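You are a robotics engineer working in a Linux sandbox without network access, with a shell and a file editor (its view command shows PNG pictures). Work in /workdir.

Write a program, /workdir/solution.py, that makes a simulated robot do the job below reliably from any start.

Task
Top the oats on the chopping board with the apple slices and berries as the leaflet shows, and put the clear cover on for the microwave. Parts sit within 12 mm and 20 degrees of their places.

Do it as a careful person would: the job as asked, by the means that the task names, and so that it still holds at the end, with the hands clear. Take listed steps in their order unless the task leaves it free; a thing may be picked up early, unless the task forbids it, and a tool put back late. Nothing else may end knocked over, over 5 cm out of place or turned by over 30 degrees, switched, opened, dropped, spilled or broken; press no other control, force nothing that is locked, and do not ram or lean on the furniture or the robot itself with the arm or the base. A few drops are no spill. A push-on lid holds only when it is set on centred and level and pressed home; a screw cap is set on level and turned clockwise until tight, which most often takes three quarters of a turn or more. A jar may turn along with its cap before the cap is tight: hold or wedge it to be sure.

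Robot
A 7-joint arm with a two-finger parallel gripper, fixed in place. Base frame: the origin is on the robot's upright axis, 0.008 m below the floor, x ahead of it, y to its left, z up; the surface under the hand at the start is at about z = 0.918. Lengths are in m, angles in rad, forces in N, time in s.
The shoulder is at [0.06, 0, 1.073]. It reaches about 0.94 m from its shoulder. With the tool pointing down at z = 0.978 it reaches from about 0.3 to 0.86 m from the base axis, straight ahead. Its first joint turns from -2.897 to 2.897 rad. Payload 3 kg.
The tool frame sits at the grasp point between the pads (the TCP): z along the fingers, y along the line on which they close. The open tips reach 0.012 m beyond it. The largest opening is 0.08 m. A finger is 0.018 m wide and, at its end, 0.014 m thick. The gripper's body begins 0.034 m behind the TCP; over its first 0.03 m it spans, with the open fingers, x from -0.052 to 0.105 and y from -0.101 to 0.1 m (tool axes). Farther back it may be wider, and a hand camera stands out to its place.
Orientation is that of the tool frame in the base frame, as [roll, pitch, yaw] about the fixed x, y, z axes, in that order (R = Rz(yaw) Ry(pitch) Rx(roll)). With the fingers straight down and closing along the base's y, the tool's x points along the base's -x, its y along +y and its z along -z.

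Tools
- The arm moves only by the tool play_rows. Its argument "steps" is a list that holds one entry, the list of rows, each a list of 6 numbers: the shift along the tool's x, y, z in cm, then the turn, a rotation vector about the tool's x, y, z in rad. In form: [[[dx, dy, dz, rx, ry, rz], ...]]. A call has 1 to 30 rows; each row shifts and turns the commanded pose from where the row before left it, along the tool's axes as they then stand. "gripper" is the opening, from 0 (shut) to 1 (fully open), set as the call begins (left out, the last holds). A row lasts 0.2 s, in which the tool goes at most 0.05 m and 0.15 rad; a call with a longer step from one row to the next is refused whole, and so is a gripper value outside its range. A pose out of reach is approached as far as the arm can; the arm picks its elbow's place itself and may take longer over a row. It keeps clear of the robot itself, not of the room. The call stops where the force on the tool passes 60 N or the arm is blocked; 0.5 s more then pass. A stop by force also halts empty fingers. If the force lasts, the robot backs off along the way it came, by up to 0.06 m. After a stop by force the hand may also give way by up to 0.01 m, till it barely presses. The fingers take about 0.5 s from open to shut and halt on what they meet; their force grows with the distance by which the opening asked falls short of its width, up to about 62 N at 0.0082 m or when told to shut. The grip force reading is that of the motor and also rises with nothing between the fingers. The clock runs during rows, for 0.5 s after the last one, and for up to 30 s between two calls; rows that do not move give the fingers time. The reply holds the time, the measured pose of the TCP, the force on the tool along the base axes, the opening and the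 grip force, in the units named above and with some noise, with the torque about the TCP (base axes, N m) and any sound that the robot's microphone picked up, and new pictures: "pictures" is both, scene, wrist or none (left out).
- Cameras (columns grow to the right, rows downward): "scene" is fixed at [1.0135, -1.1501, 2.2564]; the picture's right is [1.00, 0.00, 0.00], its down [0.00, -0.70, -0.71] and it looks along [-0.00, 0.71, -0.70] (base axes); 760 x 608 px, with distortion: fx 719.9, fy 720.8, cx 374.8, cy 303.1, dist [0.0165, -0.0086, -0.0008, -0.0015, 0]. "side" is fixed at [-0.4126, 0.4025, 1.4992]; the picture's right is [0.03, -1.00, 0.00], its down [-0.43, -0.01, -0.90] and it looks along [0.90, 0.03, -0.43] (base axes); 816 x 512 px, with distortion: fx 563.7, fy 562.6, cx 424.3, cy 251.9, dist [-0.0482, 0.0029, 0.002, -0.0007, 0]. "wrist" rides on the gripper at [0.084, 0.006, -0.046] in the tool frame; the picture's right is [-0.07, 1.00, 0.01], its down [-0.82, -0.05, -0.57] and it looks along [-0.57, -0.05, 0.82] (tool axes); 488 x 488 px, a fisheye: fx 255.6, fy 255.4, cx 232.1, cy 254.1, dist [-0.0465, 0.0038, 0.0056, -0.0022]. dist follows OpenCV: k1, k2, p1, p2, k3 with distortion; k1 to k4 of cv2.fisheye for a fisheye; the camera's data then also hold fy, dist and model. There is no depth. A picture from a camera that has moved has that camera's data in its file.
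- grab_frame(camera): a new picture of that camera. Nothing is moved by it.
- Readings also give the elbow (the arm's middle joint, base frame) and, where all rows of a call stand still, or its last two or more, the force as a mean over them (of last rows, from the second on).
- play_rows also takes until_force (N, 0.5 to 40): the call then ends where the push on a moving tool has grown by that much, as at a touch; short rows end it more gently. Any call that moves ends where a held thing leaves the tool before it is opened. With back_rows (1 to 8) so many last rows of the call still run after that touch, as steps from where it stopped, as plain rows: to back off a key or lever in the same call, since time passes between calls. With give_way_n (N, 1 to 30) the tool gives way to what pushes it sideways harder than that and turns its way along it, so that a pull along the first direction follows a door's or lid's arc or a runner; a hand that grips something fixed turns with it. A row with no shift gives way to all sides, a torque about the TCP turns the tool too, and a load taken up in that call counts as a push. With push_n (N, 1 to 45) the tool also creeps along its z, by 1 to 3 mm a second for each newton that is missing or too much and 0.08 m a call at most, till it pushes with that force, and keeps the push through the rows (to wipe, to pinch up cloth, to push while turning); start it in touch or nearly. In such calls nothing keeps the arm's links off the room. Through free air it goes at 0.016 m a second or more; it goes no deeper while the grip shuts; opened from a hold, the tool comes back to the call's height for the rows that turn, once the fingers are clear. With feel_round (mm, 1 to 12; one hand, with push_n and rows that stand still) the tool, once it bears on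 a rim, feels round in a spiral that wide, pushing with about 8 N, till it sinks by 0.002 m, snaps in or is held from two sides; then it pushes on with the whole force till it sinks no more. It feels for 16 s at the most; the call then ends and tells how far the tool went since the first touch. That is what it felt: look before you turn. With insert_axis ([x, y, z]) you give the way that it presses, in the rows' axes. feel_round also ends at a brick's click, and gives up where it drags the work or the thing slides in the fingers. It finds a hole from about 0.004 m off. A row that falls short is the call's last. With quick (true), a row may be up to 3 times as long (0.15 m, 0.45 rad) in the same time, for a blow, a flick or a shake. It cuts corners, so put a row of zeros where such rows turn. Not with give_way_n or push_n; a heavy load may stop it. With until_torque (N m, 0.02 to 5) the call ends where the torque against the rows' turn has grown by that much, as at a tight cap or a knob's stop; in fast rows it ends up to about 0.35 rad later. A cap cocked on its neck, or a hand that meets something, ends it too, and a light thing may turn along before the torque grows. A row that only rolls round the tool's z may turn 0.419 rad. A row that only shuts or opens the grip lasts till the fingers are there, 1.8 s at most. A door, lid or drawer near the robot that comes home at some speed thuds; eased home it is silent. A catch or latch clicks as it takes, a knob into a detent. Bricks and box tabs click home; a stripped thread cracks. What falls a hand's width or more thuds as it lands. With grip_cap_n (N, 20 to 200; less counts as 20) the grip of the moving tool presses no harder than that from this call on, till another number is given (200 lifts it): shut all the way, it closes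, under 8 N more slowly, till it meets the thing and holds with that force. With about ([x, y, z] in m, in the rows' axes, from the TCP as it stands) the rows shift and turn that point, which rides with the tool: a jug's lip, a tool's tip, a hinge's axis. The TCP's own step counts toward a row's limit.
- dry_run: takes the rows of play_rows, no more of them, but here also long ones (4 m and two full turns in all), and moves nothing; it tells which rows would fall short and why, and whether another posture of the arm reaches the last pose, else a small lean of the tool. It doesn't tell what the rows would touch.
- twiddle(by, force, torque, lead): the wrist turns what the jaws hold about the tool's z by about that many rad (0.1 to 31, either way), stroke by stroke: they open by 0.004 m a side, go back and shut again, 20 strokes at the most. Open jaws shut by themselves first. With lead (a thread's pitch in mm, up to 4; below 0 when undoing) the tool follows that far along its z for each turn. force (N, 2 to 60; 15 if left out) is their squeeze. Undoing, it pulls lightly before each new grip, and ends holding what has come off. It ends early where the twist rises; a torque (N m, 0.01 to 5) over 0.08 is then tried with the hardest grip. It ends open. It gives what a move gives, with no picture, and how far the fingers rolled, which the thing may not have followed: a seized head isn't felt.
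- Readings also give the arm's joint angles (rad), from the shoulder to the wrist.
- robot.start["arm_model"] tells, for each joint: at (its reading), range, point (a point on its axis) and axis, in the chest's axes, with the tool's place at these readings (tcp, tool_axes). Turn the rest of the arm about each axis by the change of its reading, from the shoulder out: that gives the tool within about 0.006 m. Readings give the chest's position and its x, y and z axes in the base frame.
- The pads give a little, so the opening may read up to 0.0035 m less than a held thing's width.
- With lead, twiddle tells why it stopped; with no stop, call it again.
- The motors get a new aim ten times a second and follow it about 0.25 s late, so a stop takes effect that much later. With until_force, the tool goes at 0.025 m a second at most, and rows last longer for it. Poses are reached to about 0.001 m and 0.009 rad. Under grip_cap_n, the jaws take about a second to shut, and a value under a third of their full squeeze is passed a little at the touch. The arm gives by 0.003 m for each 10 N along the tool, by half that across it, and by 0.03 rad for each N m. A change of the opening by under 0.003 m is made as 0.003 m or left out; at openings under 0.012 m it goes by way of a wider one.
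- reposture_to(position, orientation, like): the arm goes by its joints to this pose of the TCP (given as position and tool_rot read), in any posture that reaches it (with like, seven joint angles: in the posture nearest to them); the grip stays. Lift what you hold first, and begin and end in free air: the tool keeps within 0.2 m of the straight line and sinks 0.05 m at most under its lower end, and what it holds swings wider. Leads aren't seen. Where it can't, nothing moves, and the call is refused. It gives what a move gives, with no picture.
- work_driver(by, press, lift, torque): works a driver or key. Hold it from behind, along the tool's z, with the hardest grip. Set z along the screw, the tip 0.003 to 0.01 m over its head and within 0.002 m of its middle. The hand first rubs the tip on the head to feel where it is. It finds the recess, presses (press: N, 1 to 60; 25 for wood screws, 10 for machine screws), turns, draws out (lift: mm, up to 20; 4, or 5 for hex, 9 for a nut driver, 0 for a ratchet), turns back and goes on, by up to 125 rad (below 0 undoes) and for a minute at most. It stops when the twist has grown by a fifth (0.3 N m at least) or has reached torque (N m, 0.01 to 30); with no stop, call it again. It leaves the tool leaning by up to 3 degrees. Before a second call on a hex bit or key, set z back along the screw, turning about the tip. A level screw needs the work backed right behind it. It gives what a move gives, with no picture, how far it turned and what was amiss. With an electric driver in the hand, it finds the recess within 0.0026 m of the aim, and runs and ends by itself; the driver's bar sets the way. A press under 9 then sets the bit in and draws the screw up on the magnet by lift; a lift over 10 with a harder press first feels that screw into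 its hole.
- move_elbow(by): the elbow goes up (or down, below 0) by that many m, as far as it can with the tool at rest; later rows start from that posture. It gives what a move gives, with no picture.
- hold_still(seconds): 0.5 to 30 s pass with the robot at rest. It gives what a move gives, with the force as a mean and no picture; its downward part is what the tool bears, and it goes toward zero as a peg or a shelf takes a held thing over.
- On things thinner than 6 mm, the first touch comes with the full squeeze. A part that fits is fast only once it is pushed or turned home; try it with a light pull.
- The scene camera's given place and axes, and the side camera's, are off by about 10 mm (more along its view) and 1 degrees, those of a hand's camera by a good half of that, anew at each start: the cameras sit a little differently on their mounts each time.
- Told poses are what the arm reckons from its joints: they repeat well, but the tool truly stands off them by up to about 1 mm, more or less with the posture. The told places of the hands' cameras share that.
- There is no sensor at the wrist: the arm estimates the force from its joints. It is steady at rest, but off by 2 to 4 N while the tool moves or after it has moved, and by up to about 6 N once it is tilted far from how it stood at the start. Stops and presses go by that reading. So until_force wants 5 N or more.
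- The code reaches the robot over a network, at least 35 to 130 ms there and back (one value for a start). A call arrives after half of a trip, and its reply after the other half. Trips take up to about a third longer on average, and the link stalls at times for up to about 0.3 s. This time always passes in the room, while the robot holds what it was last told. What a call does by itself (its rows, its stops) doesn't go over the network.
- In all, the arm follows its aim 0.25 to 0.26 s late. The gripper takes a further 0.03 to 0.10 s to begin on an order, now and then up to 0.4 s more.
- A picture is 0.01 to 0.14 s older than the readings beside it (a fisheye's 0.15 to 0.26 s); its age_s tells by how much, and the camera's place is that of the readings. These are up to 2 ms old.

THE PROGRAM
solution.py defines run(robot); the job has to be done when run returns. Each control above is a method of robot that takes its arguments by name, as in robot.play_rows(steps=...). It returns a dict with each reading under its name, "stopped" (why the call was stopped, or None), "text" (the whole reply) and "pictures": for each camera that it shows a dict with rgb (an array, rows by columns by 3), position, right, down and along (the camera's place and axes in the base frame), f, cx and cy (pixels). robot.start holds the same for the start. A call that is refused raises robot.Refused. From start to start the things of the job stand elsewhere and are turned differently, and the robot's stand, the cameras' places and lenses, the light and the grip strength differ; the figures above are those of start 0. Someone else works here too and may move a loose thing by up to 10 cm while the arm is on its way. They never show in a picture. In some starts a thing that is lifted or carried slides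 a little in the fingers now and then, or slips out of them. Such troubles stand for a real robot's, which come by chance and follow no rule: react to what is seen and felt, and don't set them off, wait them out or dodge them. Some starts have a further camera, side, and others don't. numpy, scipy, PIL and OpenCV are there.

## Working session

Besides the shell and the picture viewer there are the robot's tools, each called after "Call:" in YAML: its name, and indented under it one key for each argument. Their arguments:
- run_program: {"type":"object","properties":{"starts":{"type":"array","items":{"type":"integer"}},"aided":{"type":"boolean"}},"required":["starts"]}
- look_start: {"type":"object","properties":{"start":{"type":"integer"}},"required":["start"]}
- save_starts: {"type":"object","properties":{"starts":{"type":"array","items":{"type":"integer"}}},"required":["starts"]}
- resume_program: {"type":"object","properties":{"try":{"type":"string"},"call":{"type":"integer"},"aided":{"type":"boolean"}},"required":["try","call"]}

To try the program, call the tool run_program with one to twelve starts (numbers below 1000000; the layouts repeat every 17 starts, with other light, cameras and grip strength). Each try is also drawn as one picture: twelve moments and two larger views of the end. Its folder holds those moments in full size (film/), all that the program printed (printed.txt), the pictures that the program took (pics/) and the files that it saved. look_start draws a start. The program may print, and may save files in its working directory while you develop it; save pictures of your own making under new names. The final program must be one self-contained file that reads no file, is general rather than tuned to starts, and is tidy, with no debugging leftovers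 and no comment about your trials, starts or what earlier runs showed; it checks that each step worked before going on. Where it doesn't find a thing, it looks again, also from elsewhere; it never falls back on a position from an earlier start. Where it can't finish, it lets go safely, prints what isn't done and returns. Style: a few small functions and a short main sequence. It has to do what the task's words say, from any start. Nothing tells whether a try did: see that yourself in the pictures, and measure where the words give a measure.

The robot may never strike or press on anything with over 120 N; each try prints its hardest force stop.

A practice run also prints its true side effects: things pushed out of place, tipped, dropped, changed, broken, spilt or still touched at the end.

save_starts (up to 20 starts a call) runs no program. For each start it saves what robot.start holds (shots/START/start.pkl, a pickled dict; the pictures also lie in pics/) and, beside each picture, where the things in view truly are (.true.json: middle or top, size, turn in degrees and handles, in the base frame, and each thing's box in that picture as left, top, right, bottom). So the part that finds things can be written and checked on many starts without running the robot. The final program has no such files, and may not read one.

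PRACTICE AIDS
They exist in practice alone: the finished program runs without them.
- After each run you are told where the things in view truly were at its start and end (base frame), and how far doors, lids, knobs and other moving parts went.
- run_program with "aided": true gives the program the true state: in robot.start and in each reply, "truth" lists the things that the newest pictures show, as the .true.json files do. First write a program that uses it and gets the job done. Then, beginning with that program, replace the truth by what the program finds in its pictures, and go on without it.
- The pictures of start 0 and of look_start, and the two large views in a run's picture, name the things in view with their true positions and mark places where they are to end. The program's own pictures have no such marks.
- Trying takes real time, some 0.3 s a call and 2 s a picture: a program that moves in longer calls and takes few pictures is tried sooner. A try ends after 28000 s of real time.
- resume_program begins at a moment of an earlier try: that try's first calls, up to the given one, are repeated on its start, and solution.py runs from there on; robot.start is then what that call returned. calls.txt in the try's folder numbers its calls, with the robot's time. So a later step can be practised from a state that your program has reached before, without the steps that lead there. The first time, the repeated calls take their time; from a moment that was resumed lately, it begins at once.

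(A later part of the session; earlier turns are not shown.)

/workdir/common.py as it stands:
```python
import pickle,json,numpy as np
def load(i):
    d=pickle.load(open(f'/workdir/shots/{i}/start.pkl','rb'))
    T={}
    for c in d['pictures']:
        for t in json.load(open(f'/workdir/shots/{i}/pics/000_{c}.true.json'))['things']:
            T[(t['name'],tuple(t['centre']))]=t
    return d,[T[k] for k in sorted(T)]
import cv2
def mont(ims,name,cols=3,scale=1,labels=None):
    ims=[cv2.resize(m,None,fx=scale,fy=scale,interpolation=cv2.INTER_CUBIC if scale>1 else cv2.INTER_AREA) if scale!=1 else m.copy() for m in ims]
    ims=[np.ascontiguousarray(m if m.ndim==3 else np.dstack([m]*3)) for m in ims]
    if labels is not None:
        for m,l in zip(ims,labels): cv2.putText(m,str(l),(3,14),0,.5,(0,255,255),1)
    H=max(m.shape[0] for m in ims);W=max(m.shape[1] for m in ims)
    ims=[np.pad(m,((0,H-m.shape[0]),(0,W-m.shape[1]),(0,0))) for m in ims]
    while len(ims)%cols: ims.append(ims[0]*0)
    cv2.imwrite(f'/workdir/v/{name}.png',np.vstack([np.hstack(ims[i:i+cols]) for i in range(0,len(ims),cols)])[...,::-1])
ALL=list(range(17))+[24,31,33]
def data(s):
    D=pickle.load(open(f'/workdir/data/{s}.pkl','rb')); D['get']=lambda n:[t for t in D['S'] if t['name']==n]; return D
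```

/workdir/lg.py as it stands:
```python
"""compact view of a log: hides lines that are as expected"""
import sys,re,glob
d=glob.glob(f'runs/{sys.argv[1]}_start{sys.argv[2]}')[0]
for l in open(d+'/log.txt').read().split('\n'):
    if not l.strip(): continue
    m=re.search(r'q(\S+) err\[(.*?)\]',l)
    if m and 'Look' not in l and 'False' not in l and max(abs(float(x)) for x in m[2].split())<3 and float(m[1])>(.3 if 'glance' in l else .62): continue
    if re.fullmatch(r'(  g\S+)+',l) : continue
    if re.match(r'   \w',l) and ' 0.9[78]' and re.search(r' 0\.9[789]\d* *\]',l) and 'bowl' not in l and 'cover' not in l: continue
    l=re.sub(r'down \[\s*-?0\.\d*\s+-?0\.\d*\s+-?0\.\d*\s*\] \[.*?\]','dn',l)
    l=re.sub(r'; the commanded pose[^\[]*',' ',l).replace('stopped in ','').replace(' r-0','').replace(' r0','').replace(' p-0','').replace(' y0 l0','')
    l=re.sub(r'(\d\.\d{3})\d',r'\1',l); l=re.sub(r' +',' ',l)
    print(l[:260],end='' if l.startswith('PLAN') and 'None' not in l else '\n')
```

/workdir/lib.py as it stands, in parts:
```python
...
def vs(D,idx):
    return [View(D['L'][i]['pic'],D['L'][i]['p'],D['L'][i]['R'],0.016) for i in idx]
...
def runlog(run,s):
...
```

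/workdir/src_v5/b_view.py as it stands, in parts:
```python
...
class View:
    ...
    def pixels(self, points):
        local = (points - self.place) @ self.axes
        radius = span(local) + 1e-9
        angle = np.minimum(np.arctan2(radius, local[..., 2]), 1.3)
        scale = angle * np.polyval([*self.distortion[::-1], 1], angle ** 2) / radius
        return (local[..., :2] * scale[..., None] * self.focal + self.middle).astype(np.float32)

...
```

```bash
cd /workdir; python3 lg.py 044 2012 | cut -c1-220 | head -70; cat v/t42_a.txt v/t42_b.txt
```

```text
SURVEY 35 0.91 47 
 bowl [0.526 0.366 0.991 ] y323 l0 q0.79 
 cover [0.360 0.539 0.99 ] q0.82 
 raspb [0.749 0.324 0.920] q0.80 
 apple [0.532 0.527 0.932 ] y293 l0 q0.96 
 apple [0.668 0.368 0.932 ] y269 l0 q0.93 
 black [0.547 0.194 0.921 ] q0.98 
 black [0.336 0.400 0.921 ] q0.94 
 black [0.379 0.364 0.921 ] q0.94
PLAN 42 t 565.7 apple slice [0.664 0.368 0.939 ] h-0 w149 wd0.046 sl0.013 c0.03 -> [0.683 0.206 0.926 ] h-0 w162 dn g0.0>44.1@16.8 dn g53.0>53.2@0.0 g0.0>0.0@19.5 g53.0>53.6@0.0
PLAN 83 t 621.7 apple slice [0.687 0.206 0.925 ] h-91 w71 wd0.018 sl0.013 c0.00 -> [0.485 0.371 0.993 ] h173 w-48 dn g0.0>17.9@19.1 B dn B g25.0>24.7@0.1 g0.0>0.0@39.7 g25.0>25.1@0.0
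PLAN 121 t 670.7 apple slice [0.530 0.526 0.941] h-139 p9 w-8 wd0.044 sl0.013 c0.68 -> [0.51 0.514 0.942] h63 p9 w194 dn g0.0>42.2@17.8 dn g51.0>51.3@0.0 g0.0>0.0@4.9 g51.0>50.9@0.1
PLAN 155 t 723.4 apple slice [0.508 0.513 0.939 ] h135 w-94 wd0.018 sl0.013 c0.12 -> [0.542 0.328 0.993 ] h-67 w79 dn g0.0>17.9@19.1 B dn B g25.0>24.7@0.0 g0.0>0.0@39.1 g25.0>25.1@0.1
PLAN 198 t 782.7 raspberry [0.746 0.326 0.924] h-30 w125 wd0.021 sl0.013 c0.26 -> [0.519 0.368 0.992] h-15 w126 dn g27.0>27.0@0.1 g24.6>23.9@0.0 g21.5>21.3@0.4 g26.3>26.2@0.0 g23.8>23.2@0.0 g20.8>20.5@2.0 B dn B g24.0>24
PLAN 240 t 843.4 blackberry [0.547 0.194 0.925 ] h-120 w38 wd0.022 sl0.013 c0.01 -> [0.509 0.406 0.993 ] h-67 w71 dn g28.0>28.5@0.1 g26.1>25.5@0.1 g23.1>22.4@0.1 g27.4>27.4@0.1 g25.0>24.3@0.0 g21.9>21.7@1.3 B dn B g25.0>
PLAN 283 t 898.5 blackberry [0.335 0.400 0.925 ] h-135 w-10 wd0.022 sl0.013 c0.03 -> [0.499 0.331 0.993 ] h-127 w16 dn g28.0>27.7@0.1 g25.3>24.7@0.1 g22.3>21.7@0.1 g26.7>26.6@0.2 g24.2>23.6@0.1 g21.2>21.3@2.1 B dn B g25.
PLAN 328 t 954.2 blackberry [0.375 0.360 0.926] h-135 p-9 w-4 wd0.022 sl0.013 c0.44 -> [0.565 0.361 0.994] h173 p-9 w-43 dn g28.0>28.1@0.1 g25.7>25.1@0.1 g22.7>22.0@0.0 g27.0>27.0@0.1 g24.6>23.9@0.0 g21.5>21.3@1.1 B dn B
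PLAN 368 t 1005.7 cover [0.360 0.540 0.985 ] h-75 w44 wd0.028 sl0.02 c0.00 -> [0.526 0.366 1.046 ] h-112 w30 dn g0.0>25.1@17.9 B dn g27.5>27.7@0.1 g35.0>35.0@0.1
 m93 apple [0.484 0.371 0.985 ] y173 l0 q0.56 err[ 0.3 -0. 1. ] tilt0
 m93 apple [0.543 0.327 0.985 ] y292 l0 q0.54 err[ 0.1 -0.5 1. ] tilt0
 m93 apple [0.550 0.398 0.985 ] y52 l0 q0.53 err[0.9 0.1 1. ] tilt0
ok   17 L0 O A A a A R B ~bl ~bl B B C t105
ok   18 L1 A A A R B B B C t53
ok   19 L2 a A A a_ A R B B B C t53
ok   20 L3 O A ~ap A A R B B B C t61
ok   21 L4 a_ A A a A R B B B C t72
ok   22 L5 O a A A a A R B B B C t75
ok   23 L6 A a A a A ~ra R B B ~bl B C t68
ok   24 L7 O A ~ap A a a A R ~bl B B B C t109
ok   25 L8 A A a A R B B B C t56
ok   26 L9 O ~ap A A A ~ra R B B B C t89
ok   27 L10 O A A A R B B B C t50
ok   28 L11 a A A a? O A R B ~bl B B C t76
ok   51 L0 O A A a A R ~bl B B B C t87
ok   52 L1 A A A ~ra R B B B C t90
ok   53 L2 a A A a_ A R B B B C t49
ok   54 L3 O A ~bo A A R B B B C t59
ok   55 L4 ~ap a_ A A a A R B B ~bo B C t96
ok   56 L5 O a A A a A R B B B C t72
ok   57 L6 O A a_ A a_ A R ~bo B B B C t67
ok   58 L7 A a A a A R ~bl ~bl B B B C t81
ok   59 L8 A A a A ~ra R B B B C t81
ok   60 L9 O A a A ~ap A R B B B C t74
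ok   61 L10 O A A A R B B B C t47
```

View /workdir/runs/044_start2012/film.png

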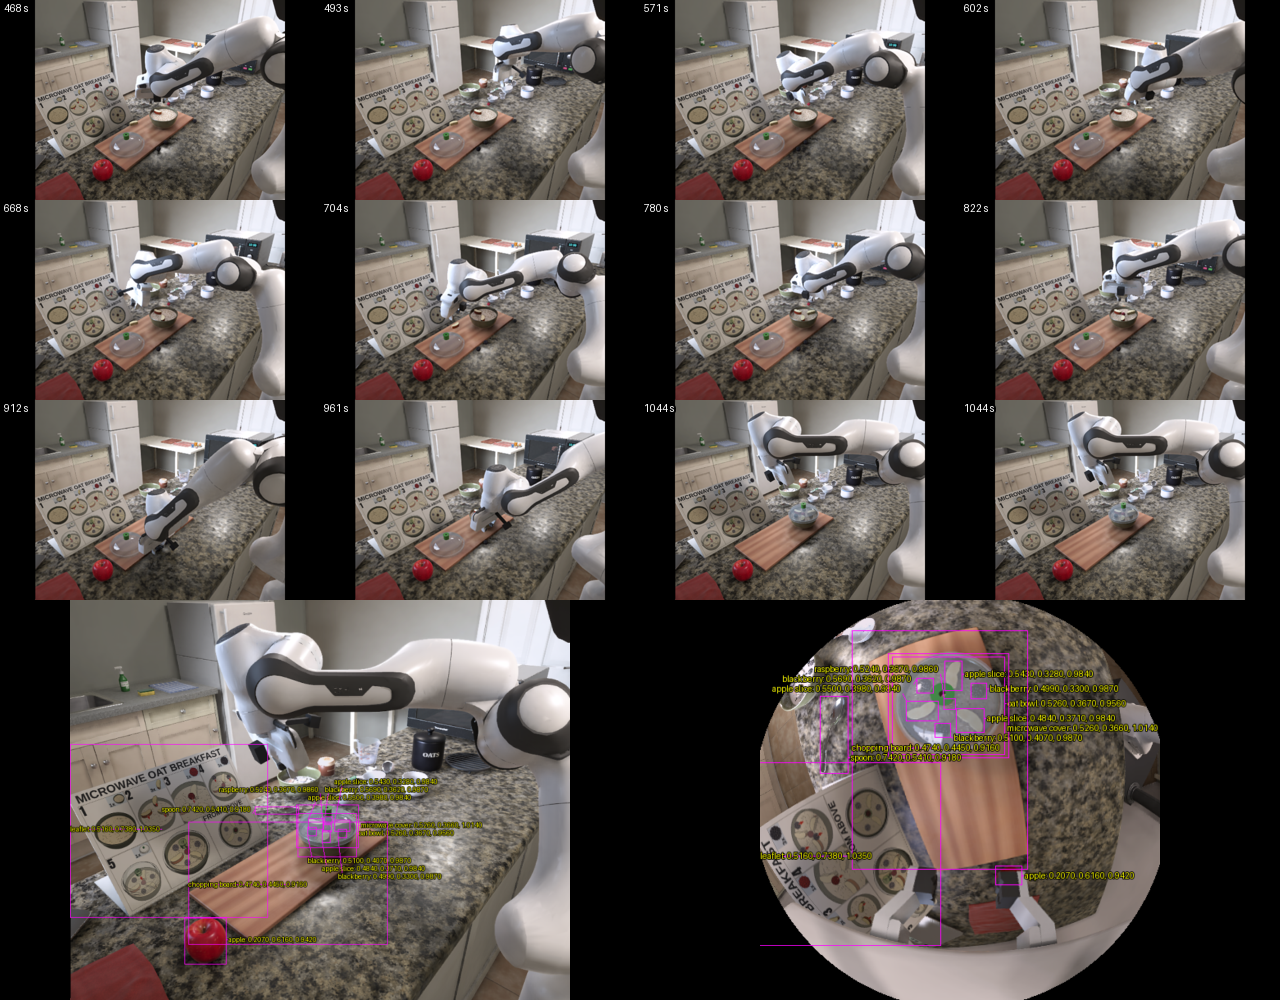

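```bash
cd /workdir; ls runs/041_start2005; cat runs/041_start2005/printed.txt; ls runs/041_start2005/pics | wc -l; cat lib.py; cat odd.sh
```

```text
calls.txt
film
film.png
pics
printed.txt
solution.py
Looking again: the blackberry is not where it was seen.
Looking again: the blackberry is not where it was seen.
Looking again: the blackberry is not where it was seen.
Looking again: the blackberry is not where it was seen.
Looking again: the blackberry is not where it was seen.
Looking again: the blackberry is not where it was seen.
The oats are topped and covered.
470
from common import *
import glob,time,sys
exec(''.join(open(f).read() for f in sorted(glob.glob('/workdir/src/*.py'))))
def vs(D,idx):
    return [View(D['L'][i]['pic'],D['L'][i]['p'],D['L'][i]['R'],0.016) for i in idx]
np.set_printoptions(suppress=True,precision=3,linewidth=200)
show=lambda M: np.clip(np.nan_to_num(np.exp(M)-8),0,255).astype(np.uint8)
KIND={'apple slice':SLICE,'raspberry':RASPBERRY,'blackberry':BLACKBERRY,'oat bowl':BOWL,'microwave cover':COVER}
def true_thing(t):
    k=KIND[t['name']]; p=np.array(t['centre']); tl=t.get('tilt',0) or 0
    if k is SLICE and tl>60: k=SKIN_DOWN if tl<150 else SLICE
    if k in (BOWL,COVER): p[2]+=k.height/2
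    return Thing(k,p,np.radians(t['yaw']+180*(tl>150))),tl
class FakeArm(Arm):
    def __init__(s): s.state=dict(position=[.4,.4,1.1],tool_rot=[np.pi,0,np.pi],grip_width=.03,grasp_force=0); s.lens=np.array([.09,0,-.045])
    def reaches(s,*a): return True
def fake(s):
    import os
    D=data(s); k=Kitchen.__new__(Kitchen); k.arm=FakeArm(); k.held=None; k.load=np.zeros((0,3)); k.memory=Memory([]); k.carried=[]
    f=f'/workdir/data/counter{s}.pkl'; k.counter=Counter.__new__(Counter)
    if not os.path.exists(f):
        View.mount_error=np.zeros(6); V=vs(D,range(14)); C=Counter(V); pickle.dump(vars(C),open(f,'wb'))
    vars(k.counter).update(pickle.load(open(f,'rb'))); View.mount_error=D['fix']
    T=[true_thing(t)[0] for t in D['S'] if t['name'] in KIND]
    k.bowl=[t for t in T if t.kind is BOWL][0]; k.cover=[t for t in T if t.kind is COVER][0]; k.fruit=[t for t in T if t.kind not in (BOWL,COVER)]
    return k,D
def pp(p):
    e=np.degrees(Rotation.from_matrix(p.axes).as_euler('ZYX')); return f"z{p.place[2]:.4f} h{e[0]:.0f} p{-e[1]:.0f} w{np.degrees(wrist_turn(p)):.0f}"
def why(k,t):
    best=[]
    for g in ways_to_take(t):
        P=np.array([g.pose.place+u*(g.pose.hover.place-g.pose.place)+k.arm.hand(g.width+g.slack)@g.pose.axes.T for u in (0,.4,.7)]).reshape(1,-1,3)
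        r=[x.min() for x in k.counter.rooms(P)+[x.room(P) for x in k.things if x is not t]]; r=np.r_[r[:5],min(r[5:])]
        if np.isfinite(strain(g.pose)+strain(g.pose.hover)): best.append((r.min(),pp(g.pose)[8:],g.width,tuple(np.minimum(r,9).round(1).tolist())))
    lf=-((t.place-k.counter.leaflet_foot)@direction(k.counter.ahead))
    return f"\n      {t.kind.name} r{span(t.place-SHOULDER):.3f} inset{k.counter.inset(t.place):.3f} bowl{span(t.place-k.bowl.place):.3f} leaf{lf:.3f} {max(best)[1:] if best else 'unreach'}\n"
def runlog(run,s):
    D=pickle.load(open(glob.glob(f'/workdir/runs/{run}_start{s}/log.pkl')[0],'rb')); View.mount_error=D['fix']
    S=[];prev=False
    for i,l in enumerate(D['L']):
        on='survey_views' in l['tag']
        if on and not prev: S.append([])
        if on: S[-1].append(i)
        prev=on
    D['surveys']=S; return D
def truth_in(D,idx):
    T={}
    for i in idx:
        for t in D['L'][i]['truth'] or []: T[(t['name'],tuple(np.round(t['centre'],2)))]=t
    return list(T.values())
cd /workdir; python3 ev.py $1; for d in runs/$1_start*; do s=${d##*start}; python3 lg.py $1 $s | grep -E "SLID|Look|STOP|SHORT|False|Error|None" | sed -E "s/ g[0-9.]+>[0-9.]+@0\.[0-2]//g; s/^/$s: /"; done
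```

Call:
run_program:
  starts: [2005]
  aided: true

```text
start 2005: the program ran to its end; ended at 2036 s after 1067 calls; force stops 0; side effects: none; picture: runs/045_start2005/film.png
truly, at the start (base frame, m): oat bowl middle [0.479, 0.231, 0.946], turned -155.0 degrees; apple slice middle [0.417, 0.363, 0.928], turned 38.0 degrees; blackberry middle [0.596, 0.458, 0.932], turned -81.0 degrees; apple slice middle [0.597, 0.52, 0.914], turned 94.0 degrees; blackberry middle [0.526, 0.44, 0.932], turned 28.0 degrees; apple slice middle [0.752, 0.333, 0.915], turned -132.0 degrees; blackberry middle [0.532, 0.592, 0.917], turned 122.0 degrees; raspberry middle [0.62, 0.401, 0.931], turned -82.0 degrees; microwave cover middle [0.358, 0.496, 0.953], turned -83.0 degrees; chopping board middle [0.479, 0.459, 0.913], turned -48.0 degrees; apple middle [0.203, 0.657, 0.939], turned -164.0 degrees
truly, at the end (base frame, m): oat bowl middle [0.45, 0.187, 0.939], turned -155.0 degrees; apple slice middle [0.467, 0.149, 0.967], turned -66.0 degrees; blackberry middle [0.432, 0.227, 0.97], turned -56.0 degrees; apple slice middle [0.409, 0.19, 0.967], turned 175.0 degrees; blackberry middle [0.494, 0.183, 0.97], turned -51.0 degrees; apple slice middle [0.473, 0.22, 0.967], turned -125.0 degrees; blackberry middle [0.532, 0.592, 0.917], turned 122.0 degrees; raspberry middle [0.451, 0.184, 0.969], turned -65.0 degrees; microwave cover middle [0.358, 0.496, 0.953], turned -83.0 degrees; chopping board middle [0.479, 0.46, 0.913], turned -48.0 degrees; quarter-cup measure middle [0.828, 0.286, 0.917], turned 6.0 degrees
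truly, parts that move: kitchen scale tare button slides from 0 (shut) to 2 (open) mm: -0 at the start, -0 to -0 on the way, -0 at the end
. / Looking again: the blackberry is not where it was seen. / Looking again: the blackberry is not where it was seen. / Looking again: the blackberry is not where it was seen. / Looking again: the blackberry is not where it was seen. / Looking again: the blackberry is not where it was seen. / Looking again: the blackberry is not where it was seen. / Looking again: the blackberry is not where it was seen. / Looking again: no blackberry was found. / Looking again: the blackberry is not where it was seen. / Looking again: the blackberry is not where it was seen. / Looking again: the blackberry is not where it was seen. / Looking again: no blackberry was found. / Not in place: blackberry, cover.
```

```bash
cd /workdir; grep -nE "black|Look|SURVEY" runs/045_start2005/log.txt | cut -c1-150 | grep -vE "0\.43[0-9]* +0\.22|0\.49[0-9]* +0\.18" | head -90; cat t39.py; cat src/b_view.py
```

```text
3:SURVEY 34 0.9069 42 
10:   black [0.5286 0.4416 0.9319] y0 l0 q0.93 
11:   black [0.5968 0.4598 0.9319] y0 l0 q0.88 
12:   black [0.4593 0.2879 0.9179] y0 l0 q0.53
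67:  m77 black [0.527  0.4398 0.9319] y0 l0 q1.00 err[ 1.  -0.2 -0.1] tilt0
70:  glance78 True black [0.5271 0.4415 0.9319] y0 l0 q1.00 err[ 1.1  1.5 -0.1] tilt0 grip 0.0352 0.0
78:  m86 black [0.5958 0.4578 0.9319] y0 l0 q1.00 err[-0.2 -0.2 -0.1] tilt0
81:  glance87 True black [0.5967 0.4602 0.9319] y0 l0 q0.99 err[ 0.7  2.2 -0.1] tilt0 grip 0.0346 0.0
90:  m95 black [0.4711 0.2835 0.9179] y0 l0 q0.41 err[ 39.1  56.5 -52.1] tilt0Looking again: the blackberry is not where it was seen.
99:SURVEY 415 0.9067 42 
108:   black [0.5345 0.5926 0.9177] y0 l0 q0.48
110:  m115 black [0.5341 0.5924 0.9177] y0 l0 q0.56 err[2.1 0.4 0.7] tilt0Looking again: the blackberry is not where it was seen.
119:SURVEY 464 0.9066 42 
128:   black [0.2827 0.6363 0.9176] y0 l0 q0.46
130:  m135 black [0.2808 0.6404 0.9176] y0 l0 q0.46 err[-251.2   48.4    0.6] tilt0Looking again: the blackberry is not where it was seen.
139:SURVEY 513 0.9064 42 
148:   black [0.3536 0.701  0.9174] y0 l0 q0.45
150:  m155 black [0.3522 0.6976 0.9174] y0 l0 q0.47 err[-179.8  105.6    0.4] tilt0Looking again: the blackberry is not where it was seen.
159:SURVEY 564 0.9059 42 
168:   black [0.2082 0.677  0.9169] y0 l0 q0.35
170:  m175 black [0.2095 0.6974 0.9169] y0 l0 q0.19 err[-322.5  105.4   -0.1] tilt0Looking again: the blackberry is not where it was seen.
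179:SURVEY 611 0.9078 42 
188:   black [0.9304 0.4092 0.9188] y0 l0 q0.31
190:  m195 black [0.9161 0.4041 0.9188] y0 l0 q0.36 err[ 384.1 -187.9    1.8] tilt0Looking again: the blackberry is not where it was seen.
201:SURVEY 661 0.9068 42 
210:   black [0.5347 0.5926 0.9178] y0 l0 q0.33
212:  m215 black [0.5339 0.5922 0.9178] y0 l0 q0.60 err[1.9 0.2 0.8] tilt0
213:PLAN 674 t 1238.5 blackberry [0.5339 0.5922 0.9218] h-135 p-0 r0 w-6 wd0.022 sl0.013 c0.05 -> [0.4246 0.1509 0.9758] h-126 p-0 r0 w32
215:  glance216 False black [0.5345 0.5931 0.9178] y0 l0 q0.15 err[2.5 1.1 0.8] tilt0 grip 0.0349 0.1
217:  m219 black [0.5332 0.5932 0.9178] y0 l0 q0.54 err[1.2 1.2 0.8] tilt0Looking again: the blackberry is not where it was seen.
226:SURVEY 730 0.9067 42 
235:   black [0.4733 0.2816 0.9177] y0 l0 q0.49
237:  m239 black [0.4715 0.2843 0.9177] y0 l0 q0.48 err[ 39.5  57.3 -52.3] tilt0Looking again: the blackberry is not where it was seen.
246:SURVEY 779 0.9061 42 
255:   black [0.2091 0.6785 0.9171] y0 l0 q0.31
257:  m259 black [0.2083 0.6992 0.9171] y0 l0 q0.24 err[-323.7  107.2    0.1] tilt0Looking again: the blackberry is not where it was seen.
268:SURVEY 828 0.9062 42 
277:   black [0.3467 0.6952 0.9172] y0 l0 q0.31
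279:  m279 black [0.3507 0.6998 0.9172] y0 l0 q0.38 err[-181.3  107.8    0.2] tilt0Looking again: the blackberry is not where it was seen.
288:SURVEY 877 0.9067 42 
297:Looking again: no blackberry was found.
306:SURVEY 914 0.9066 42 
315:   black [0.4732 0.2818 0.9176] y0 l0 q0.32
317:  m316 black [0.4715 0.2841 0.9176] y0 l0 q0.45 err[ 39.5  57.1 -52.4] tilt0Looking again: the blackberry is not where it was seen.
326:SURVEY 962 0.9062 42 
335:   black [0.9303 0.2911 0.9172] y0 l0 q0.48
337:  m336 black [0.9217 0.2739 0.9172] y0 l0 q0.19 err[427.7  90.9 -52.8] tilt0Looking again: the blackberry is not where it was seen.
348:SURVEY 1014 0.9063 42 
357:   black [0.2822 0.6361 0.9173] y0 l0 q0.34
359:  m356 black [0.2808 0.6421 0.9173] y0 l0 q0.49 err[-251.2   50.1    0.3] tilt0Looking again: the blackberry is not where it was seen.
368:SURVEY 1063 0.9061 42 
377:Looking again: no blackberry was found.
378:Not in place: blackberry, cover.
from lib import *
run,s=sys.argv[1:3]; p=np.array(eval(sys.argv[3])); idx=eval(sys.argv[4]); h=int(sys.argv[5]) if len(sys.argv)>5 else 60
D=runlog(run,s); V=vs(D,idx); ims=[]
for v in V:
    c=v.pixels(p).astype(int); im=np.pad(v.rgb,((200,200),(200,200),(0,0))); c=np.clip(c,-100,588)+200
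    ims.append(im[c[1]-h:c[1]+h,c[0]-h:c[0]+h])
mont(ims,'crop',min(len(ims),5),300/(2*h),list(idx))
# ---------------------------------------------------------------- pictures

# The log of the light behind each pixel value; the camera squeezes its highlights.
LOG_LIGHT = np.log([8 + value + max(value - 180, 0) ** 2 / 60 for value in range(256)], dtype=np.float32)


class View:
    """A picture of the fisheye wrist camera, as log colours; NaN up to hand_end on the tool's z."""

    mount_error = np.zeros(6)  # shift and turn in the camera's axes, see calibrate()

    def __init__(self, picture, tcp, tool, hand_end):
        self.told_axes = Rotation.from_matrix(
            np.column_stack([picture["right"], picture["down"], picture["along"]])).as_matrix()
        self.told_place = np.array(picture["position"])
        self.focal = np.array([picture["f"], picture["fy"]])
        self.middle = np.array([picture["cx"], picture["cy"]])
        self.distortion = np.array(picture["dist"], float)
        self.rgb = picture["rgb"]
        pixels = np.indices(self.rgb.shape[:2])[::-1].reshape(2, -1).T
        rays = self.rays(pixels) @ self.told_axes.T @ tool
        lens = (self.told_place - tcp) @ tool
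        on_hand = -rays[:, 0] * (hand_end - lens[2]) > rays[:, 2] * (lens[0] - 0.012)
        unseen = on_hand | (span(pixels - self.middle) > 0.484 * len(self.rgb))
        self.image = LOG_LIGHT[self.rgb]
        self.image[unseen.reshape(self.rgb.shape[:2])] = np.nan

    @property
    def axes(self):
        return self.told_axes @ turn(self.mount_error[3:])

    @property
    def place(self):
        return self.told_place + self.told_axes @ self.mount_error[:3]

    def rays(self, pixels):
        """Unit rays through these pixels, in the camera's axes."""
        flat = (np.reshape(pixels, (-1, 1, 2)) - self.middle) / self.focal
        flat = cv2.fisheye.undistortPoints(np.ascontiguousarray(flat), np.eye(3), self.distortion)
        rays = np.c_[flat[:, 0], np.ones(len(flat))]
        return rays / np.linalg.norm(rays, axis=1, keepdims=True)

    def pixels(self, points):
        local = (points - self.place) @ self.axes
        radius = span(local) + 1e-9
        angle = np.minimum(np.arctan2(radius, local[..., 2]), 1.3)
        scale = angle * np.polyval([*self.distortion[::-1], 1], angle ** 2) / radius
        return (local[..., :2] * scale[..., None] * self.focal + self.middle).astype(np.float32)

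    def colours(self, points):
        """The log colours seen at a two-dimensional array of points of the room."""
        return cv2.remap(self.image, self.pixels(points), None, cv2.INTER_LINEAR, borderValue=(np.nan,) * 3)

    def without(self, points):
        """This view, less the part that a body with these corners hides."""
        view = copy.copy(self)
        hull = cv2.convexHull(self.pixels(points).astype(np.int32))
        view.image = cv2.fillConvexPoly(self.image.copy(), hull, (np.nan,) * 3)
        return view


def matched_rays(views):
    """Rows of (view, other view, ray, other ray) for the features that two views share."""
    sift = cv2.SIFT_create(1500, contrastThreshold=0.02)
    features = {}
    for index, view in enumerate(views):
        keys, codes = sift.detectAndCompute(cv2.cvtColor(view.rgb, cv2.COLOR_RGB2GRAY), None)
        if len(keys) > 1:
            features[index] = view.rays([key.pt for key in keys]), codes
    return np.array([[i, j, *features[i][0][best.queryIdx], *features[j][0][best.trainIdx]]
                     for i, j in itertools.combinations(features, 2)
                     for best, second in cv2.BFMatcher().knnMatch(features[i][1], features[j][1], 2)
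                     if best.distance < 0.7 * second.distance])


def triangulate(views, matches, mount_error):
    """Where matched rays meet, the angle by which they miss, and whether they cross well."""
    told = np.array([view.told_axes for view in views])
    axes = told @ turn(mount_error[3:])
    places = np.array([view.told_place for view in views]) + told @ mount_error[:3]
    i, j = matches[:, :2].astype(int).T
    first = np.einsum("nab,nb->na", axes[i], matches[:, 2:5])
    second = np.einsum("nab,nb->na", axes[j], matches[:, 5:8])
    normal, base = np.cross(first, second), places[j] - places[i]
    sine = np.linalg.norm(normal, axis=1) + 1e-9
    far_i = (np.cross(base, second) * normal).sum(1) / sine ** 2
    far_j = (np.cross(base, first) * normal).sum(1) / sine ** 2
    points = (places[i] + first * far_i[:, None] + places[j] + second * far_j[:, None]) / 2
    miss = (base * normal).sum(1) / sine / np.hypot(far_i, far_j)
    near = np.minimum(far_i, far_j)
    return points, miss, (near > 0.06) & (near < 0.8) & (sine > 0.1)


def calibrate(views):
    """Find how the camera truly sits on the hand; returns the feature points of the room."""
    matches, error = matched_rays(views), np.zeros(6)
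    stiffness = np.repeat([0.3, 0.15], 3)
    for tolerance in (0.04, 0.008, 0.004):
        _, miss, sound = triangulate(views, matches, error)
        kept = matches[sound & (abs(miss) < tolerance)]
        error = least_squares(lambda e: np.r_[triangulate(views, kept, e)[1], e * stiffness],
                              error, loss="soft_l1", f_scale=tolerance / 4).x
    View.mount_error = error
    return triangulate(views, kept, error)[0]


def blur(image, sigma):
    """Gaussian blur that passes over NaN."""
    known = np.isfinite(image)
    total = cv2.GaussianBlur(np.where(known, image, 0).astype(np.float32), (0, 0), sigma)
    return total / cv2.GaussianBlur(known.astype(np.float32), (0, 0), sigma)
```

```bash
cd /workdir && export OMP_NUM_THREADS=1 OPENBLAS_NUM_THREADS=1; cat > t43.py <<'E'
from lib import *
D=runlog('045',2005); ims=[];lab=[]
for p,idx in (([.532,.592,.917],[112,113,114,212,213,214,215,216,217,218]),([.4711,.2835,.918],[92,93,94]),([.2808,.6404,.9176],[132,133,134]),([.3522,.6976,.917],[152,153,154])):
    for i,v in zip(idx,vs(D,idx)):
        h=50; c=v.pixels(np.array(p)).astype(int); im=np.pad(v.rgb,((200,200),(200,200),(0,0))); c=np.clip(c,-100,588)+200
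        ims.append(im[c[1]-h:c[1]+h,c[0]-h:c[0]+h]); lab.append(i)
mont(ims,'crop',5,2.6,lab)
E
python3 t43.py; cat t27.py t28.py; cat v/t42_a.txt v/t42_b.txt | grep -c ok;  cat v/t42_a.txt v/t42_b.txt | grep -v "^ok"
```

```text
"""collect true and false candidates from logged surveys and close-ups"""
from lib import *
import lib
from multiprocessing import Pool
cv2.setNumThreads(1)
RUNS=[('031',111),('033',215),('033',207),('033',209),('033',205),('033',208),('033',202),('033',217),('031',117),('031',116),('031',118)]+[('026',x) for x in (102,104,105,106,109,110)]+[('027',x) for x in (103,107,108,112,113,114,115)]
def groups(D):
    L=D['L']; G=[]; i=0
    while i<len(L):
        if L[i]['tag'][-1]=='find_board':
            j=i
            while j<len(L) and L[j]['tag'][-1] in('find_board','survey_views') and not (j>i and L[j]['tag'][-1]=='find_board' and L[j-1]['tag'][-1]=='survey_views'): j+=1
            G.append(('survey',list(range(i,j)))); i=j
        elif all(l['tag'][-1]=='look_round' for l in L[i:i+3]) and i+2<len(L):
            G.append((L[i]['tag'][0],[i,i+1,i+2])); i+=3
        else:
            if L[i]['tag'][-1]=='glance': G.append(('glance',[i]))
            i+=1
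    return G
def trues(D,idx): return [true_thing(t) for t in truth_in(D,idx) if t['name'] in KIND]
def is_true(t,T): return any(x.kind.name==t.kind.name and np.linalg.norm(x.place-t.place)<.016 for x,_ in T)
def other(t,T): return not all(apart(t,[x]) for x,_ in T if x.kind not in(BOWL,COVER) and (x.kind is RASPBERRY or x.kind.name==t.kind.name))
def one(a):
    D=runlog(*a); out=[]; ns=nb=0
    for tag,idx in groups(D):
        T=trues(D,idx); B=[t for t,_ in T if t.kind is BOWL]; hide=B[0].hull if B and tag in('survey','serve','glance') else None
        if tag=='survey':
            ns+=1
            if ns>(5 if a[1]==111 else 1): continue
        if tag=='inspect_bowl':
            nb+=1
            if nb%3 or nb>(24 if a[1]==111 else 9): continue
        V=vs(D,idx); W=V if hide is None else [v.without(hide) for v in V]; C=[]
        lens=np.mean([v.place for v in V],0); F=[t for t,tl in T if t.kind not in(BOWL,COVER) and (t.kind.ball or not 8<tl<80)]
        if tag=='survey':
            c=Counter(V); View.mount_error=D['fix']; sp=c.spots(.2,.005); cv=[t for t,_ in T if t.kind is COVER][0]
            sp=sp[(span(sp-B[0].place)>.06)&(span(sp-cv.place)>.081)]
            C=[t for k in STOCK for t in search(W,k,sp,.005,12)]; F=[t for t in F if t.place[2]<.962]
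        elif tag in('inspect_bowl','check_dish') and B:
            sp=B[0].place+disc(.06,.004)-OATS_DEPTH*UP; C=[t for k in STOCK for t in search(W,k,sp,.005,7)]; F=[t for t in F if t.place[2]>.962]
        elif tag in('serve','glance') and F:
            f=min(F,key=lambda t:span(t.place-(lens if tag=='serve' else D['L'][idx[0]]['p']))); F=[f]*int(f.place[2]<.962)
        else: continue
        R=[(fit(W,t,(.0015,),free=False),1) for t in F]+[(t,0) for t in C if not is_true(t,T) and not other(t,T)]
        out.append((a,tag,idx,hide,[(KS.index(t.kind),np.r_[t.place,t.lean,t.yaw],ok) for t,ok in R]))
    return out
KS=[SLICE,SKIN_DOWN,SKIN_UP,RASPBERRY,BLACKBERRY]
if __name__=='__main__':
    with Pool(2) as p: pickle.dump(sum(p.map(one,RUNS,1),[]),open('data/cands.pkl','wb'))
"""rescore stored candidates with variants"""
from t27 import *
import lib,collections,os
def sample(V,kind,pose,margin=.0025):
    o=kind.outlines[0][0]; n=np.cross(np.roll(o,-1,0)-np.roll(o,1,0),UP); n*=margin/span(n)[:,None]; P=np.r_[o-n,o+n]; low=.45*(len(V)>1); C=[];W=[]
    for v in V:
        s=v.place-pose[:3]; s/=np.linalg.norm(s)
        if s[2]>low+.03:
            ax=facing(s[None])[0] if kind.ball else turn(pose[3:]*[1,1,0])@turn(pose[3:]*UP)
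            C.append(v.colours((pose[:3]+P@ax.T)[None])[0]); W.append((s[2]-low)**2)
    return np.exp(np.array(C))-8,np.array(W)
if not os.path.exists('data/samples.pkl'):
    S=[];cur=None
    for a,tag,idx,hide,R in pickle.load(open('data/cands.pkl','rb')):
        if a!=cur: D=runlog(*a); cur=a
        V=vs(D,idx); V=V if hide is None else [v.without(hide) for v in V]
        S+=[(a[1],tag,k,ok,pose,*sample(V,KS[k],pose)) for k,pose,ok in R]
    pickle.dump([s for s in S if len(s[-1])],open('data/samples.pkl','wb'))
S=pickle.load(open('data/samples.pkl','rb'))
def q(s,tone,tint):
    t=tint(tone(s[-2])); step=np.subtract(*np.split(t,2,1)); w=np.isfinite(step)*s[-1][:,None]; st=(w*np.tanh(np.nan_to_num(step))).sum(0); w=w.sum(0)
    st/=np.where(w>0,np.hypot(w,.03),np.nan); return min((w>0).mean()/.7,1)*np.nan_to_num(np.nanmean(st)-.5*np.nanstd(st))
def rep(name,ks,tone,tint):
    R=collections.defaultdict(list)
    for s in S:
        if s[2] in ks: R[s[1],s[3]].append(q(s,tone,tint))
    f=lambda v,p:' '.join(f'{x*100:3.0f}' for x in np.percentile(v,p)) if v else ''
    print(f'{name:16s}',' | '.join(f'{t[:3]} {f(R[t,1],[0,3,50])} /{f(R[t,0],[100,97])}' for t in ('survey','serve','glance','inspect_bowl','check_dish')))
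plain=lambda v:np.log(v+8)
knee=lambda a,b:(lambda v:np.log(v+8+np.maximum(v-a,0)**2/b))
if __name__=='__main__':
  for k,t in ((0,4.9),(3,4.9),(6,4.9),(10,5.1),(3,4.6)): rep(f'black {k},{t}',[4],plain,lambda c:c@[-8.5,-5.5,13]-k*np.maximum(c[...,2]-t,0))
  for n,tone in (('plain',plain),('180/60',knee(180,60)),('200/15',knee(200,15))):
    for w in ([-2,6,-1],[-2,7,-3],[-1,7,-4]): rep(f'{n} {w}'.replace(', ',','),[0,1],tone,lambda c:c@w)
  rep('skinup',[2],plain,red); rep('rasp',[3],plain,red)
68
```

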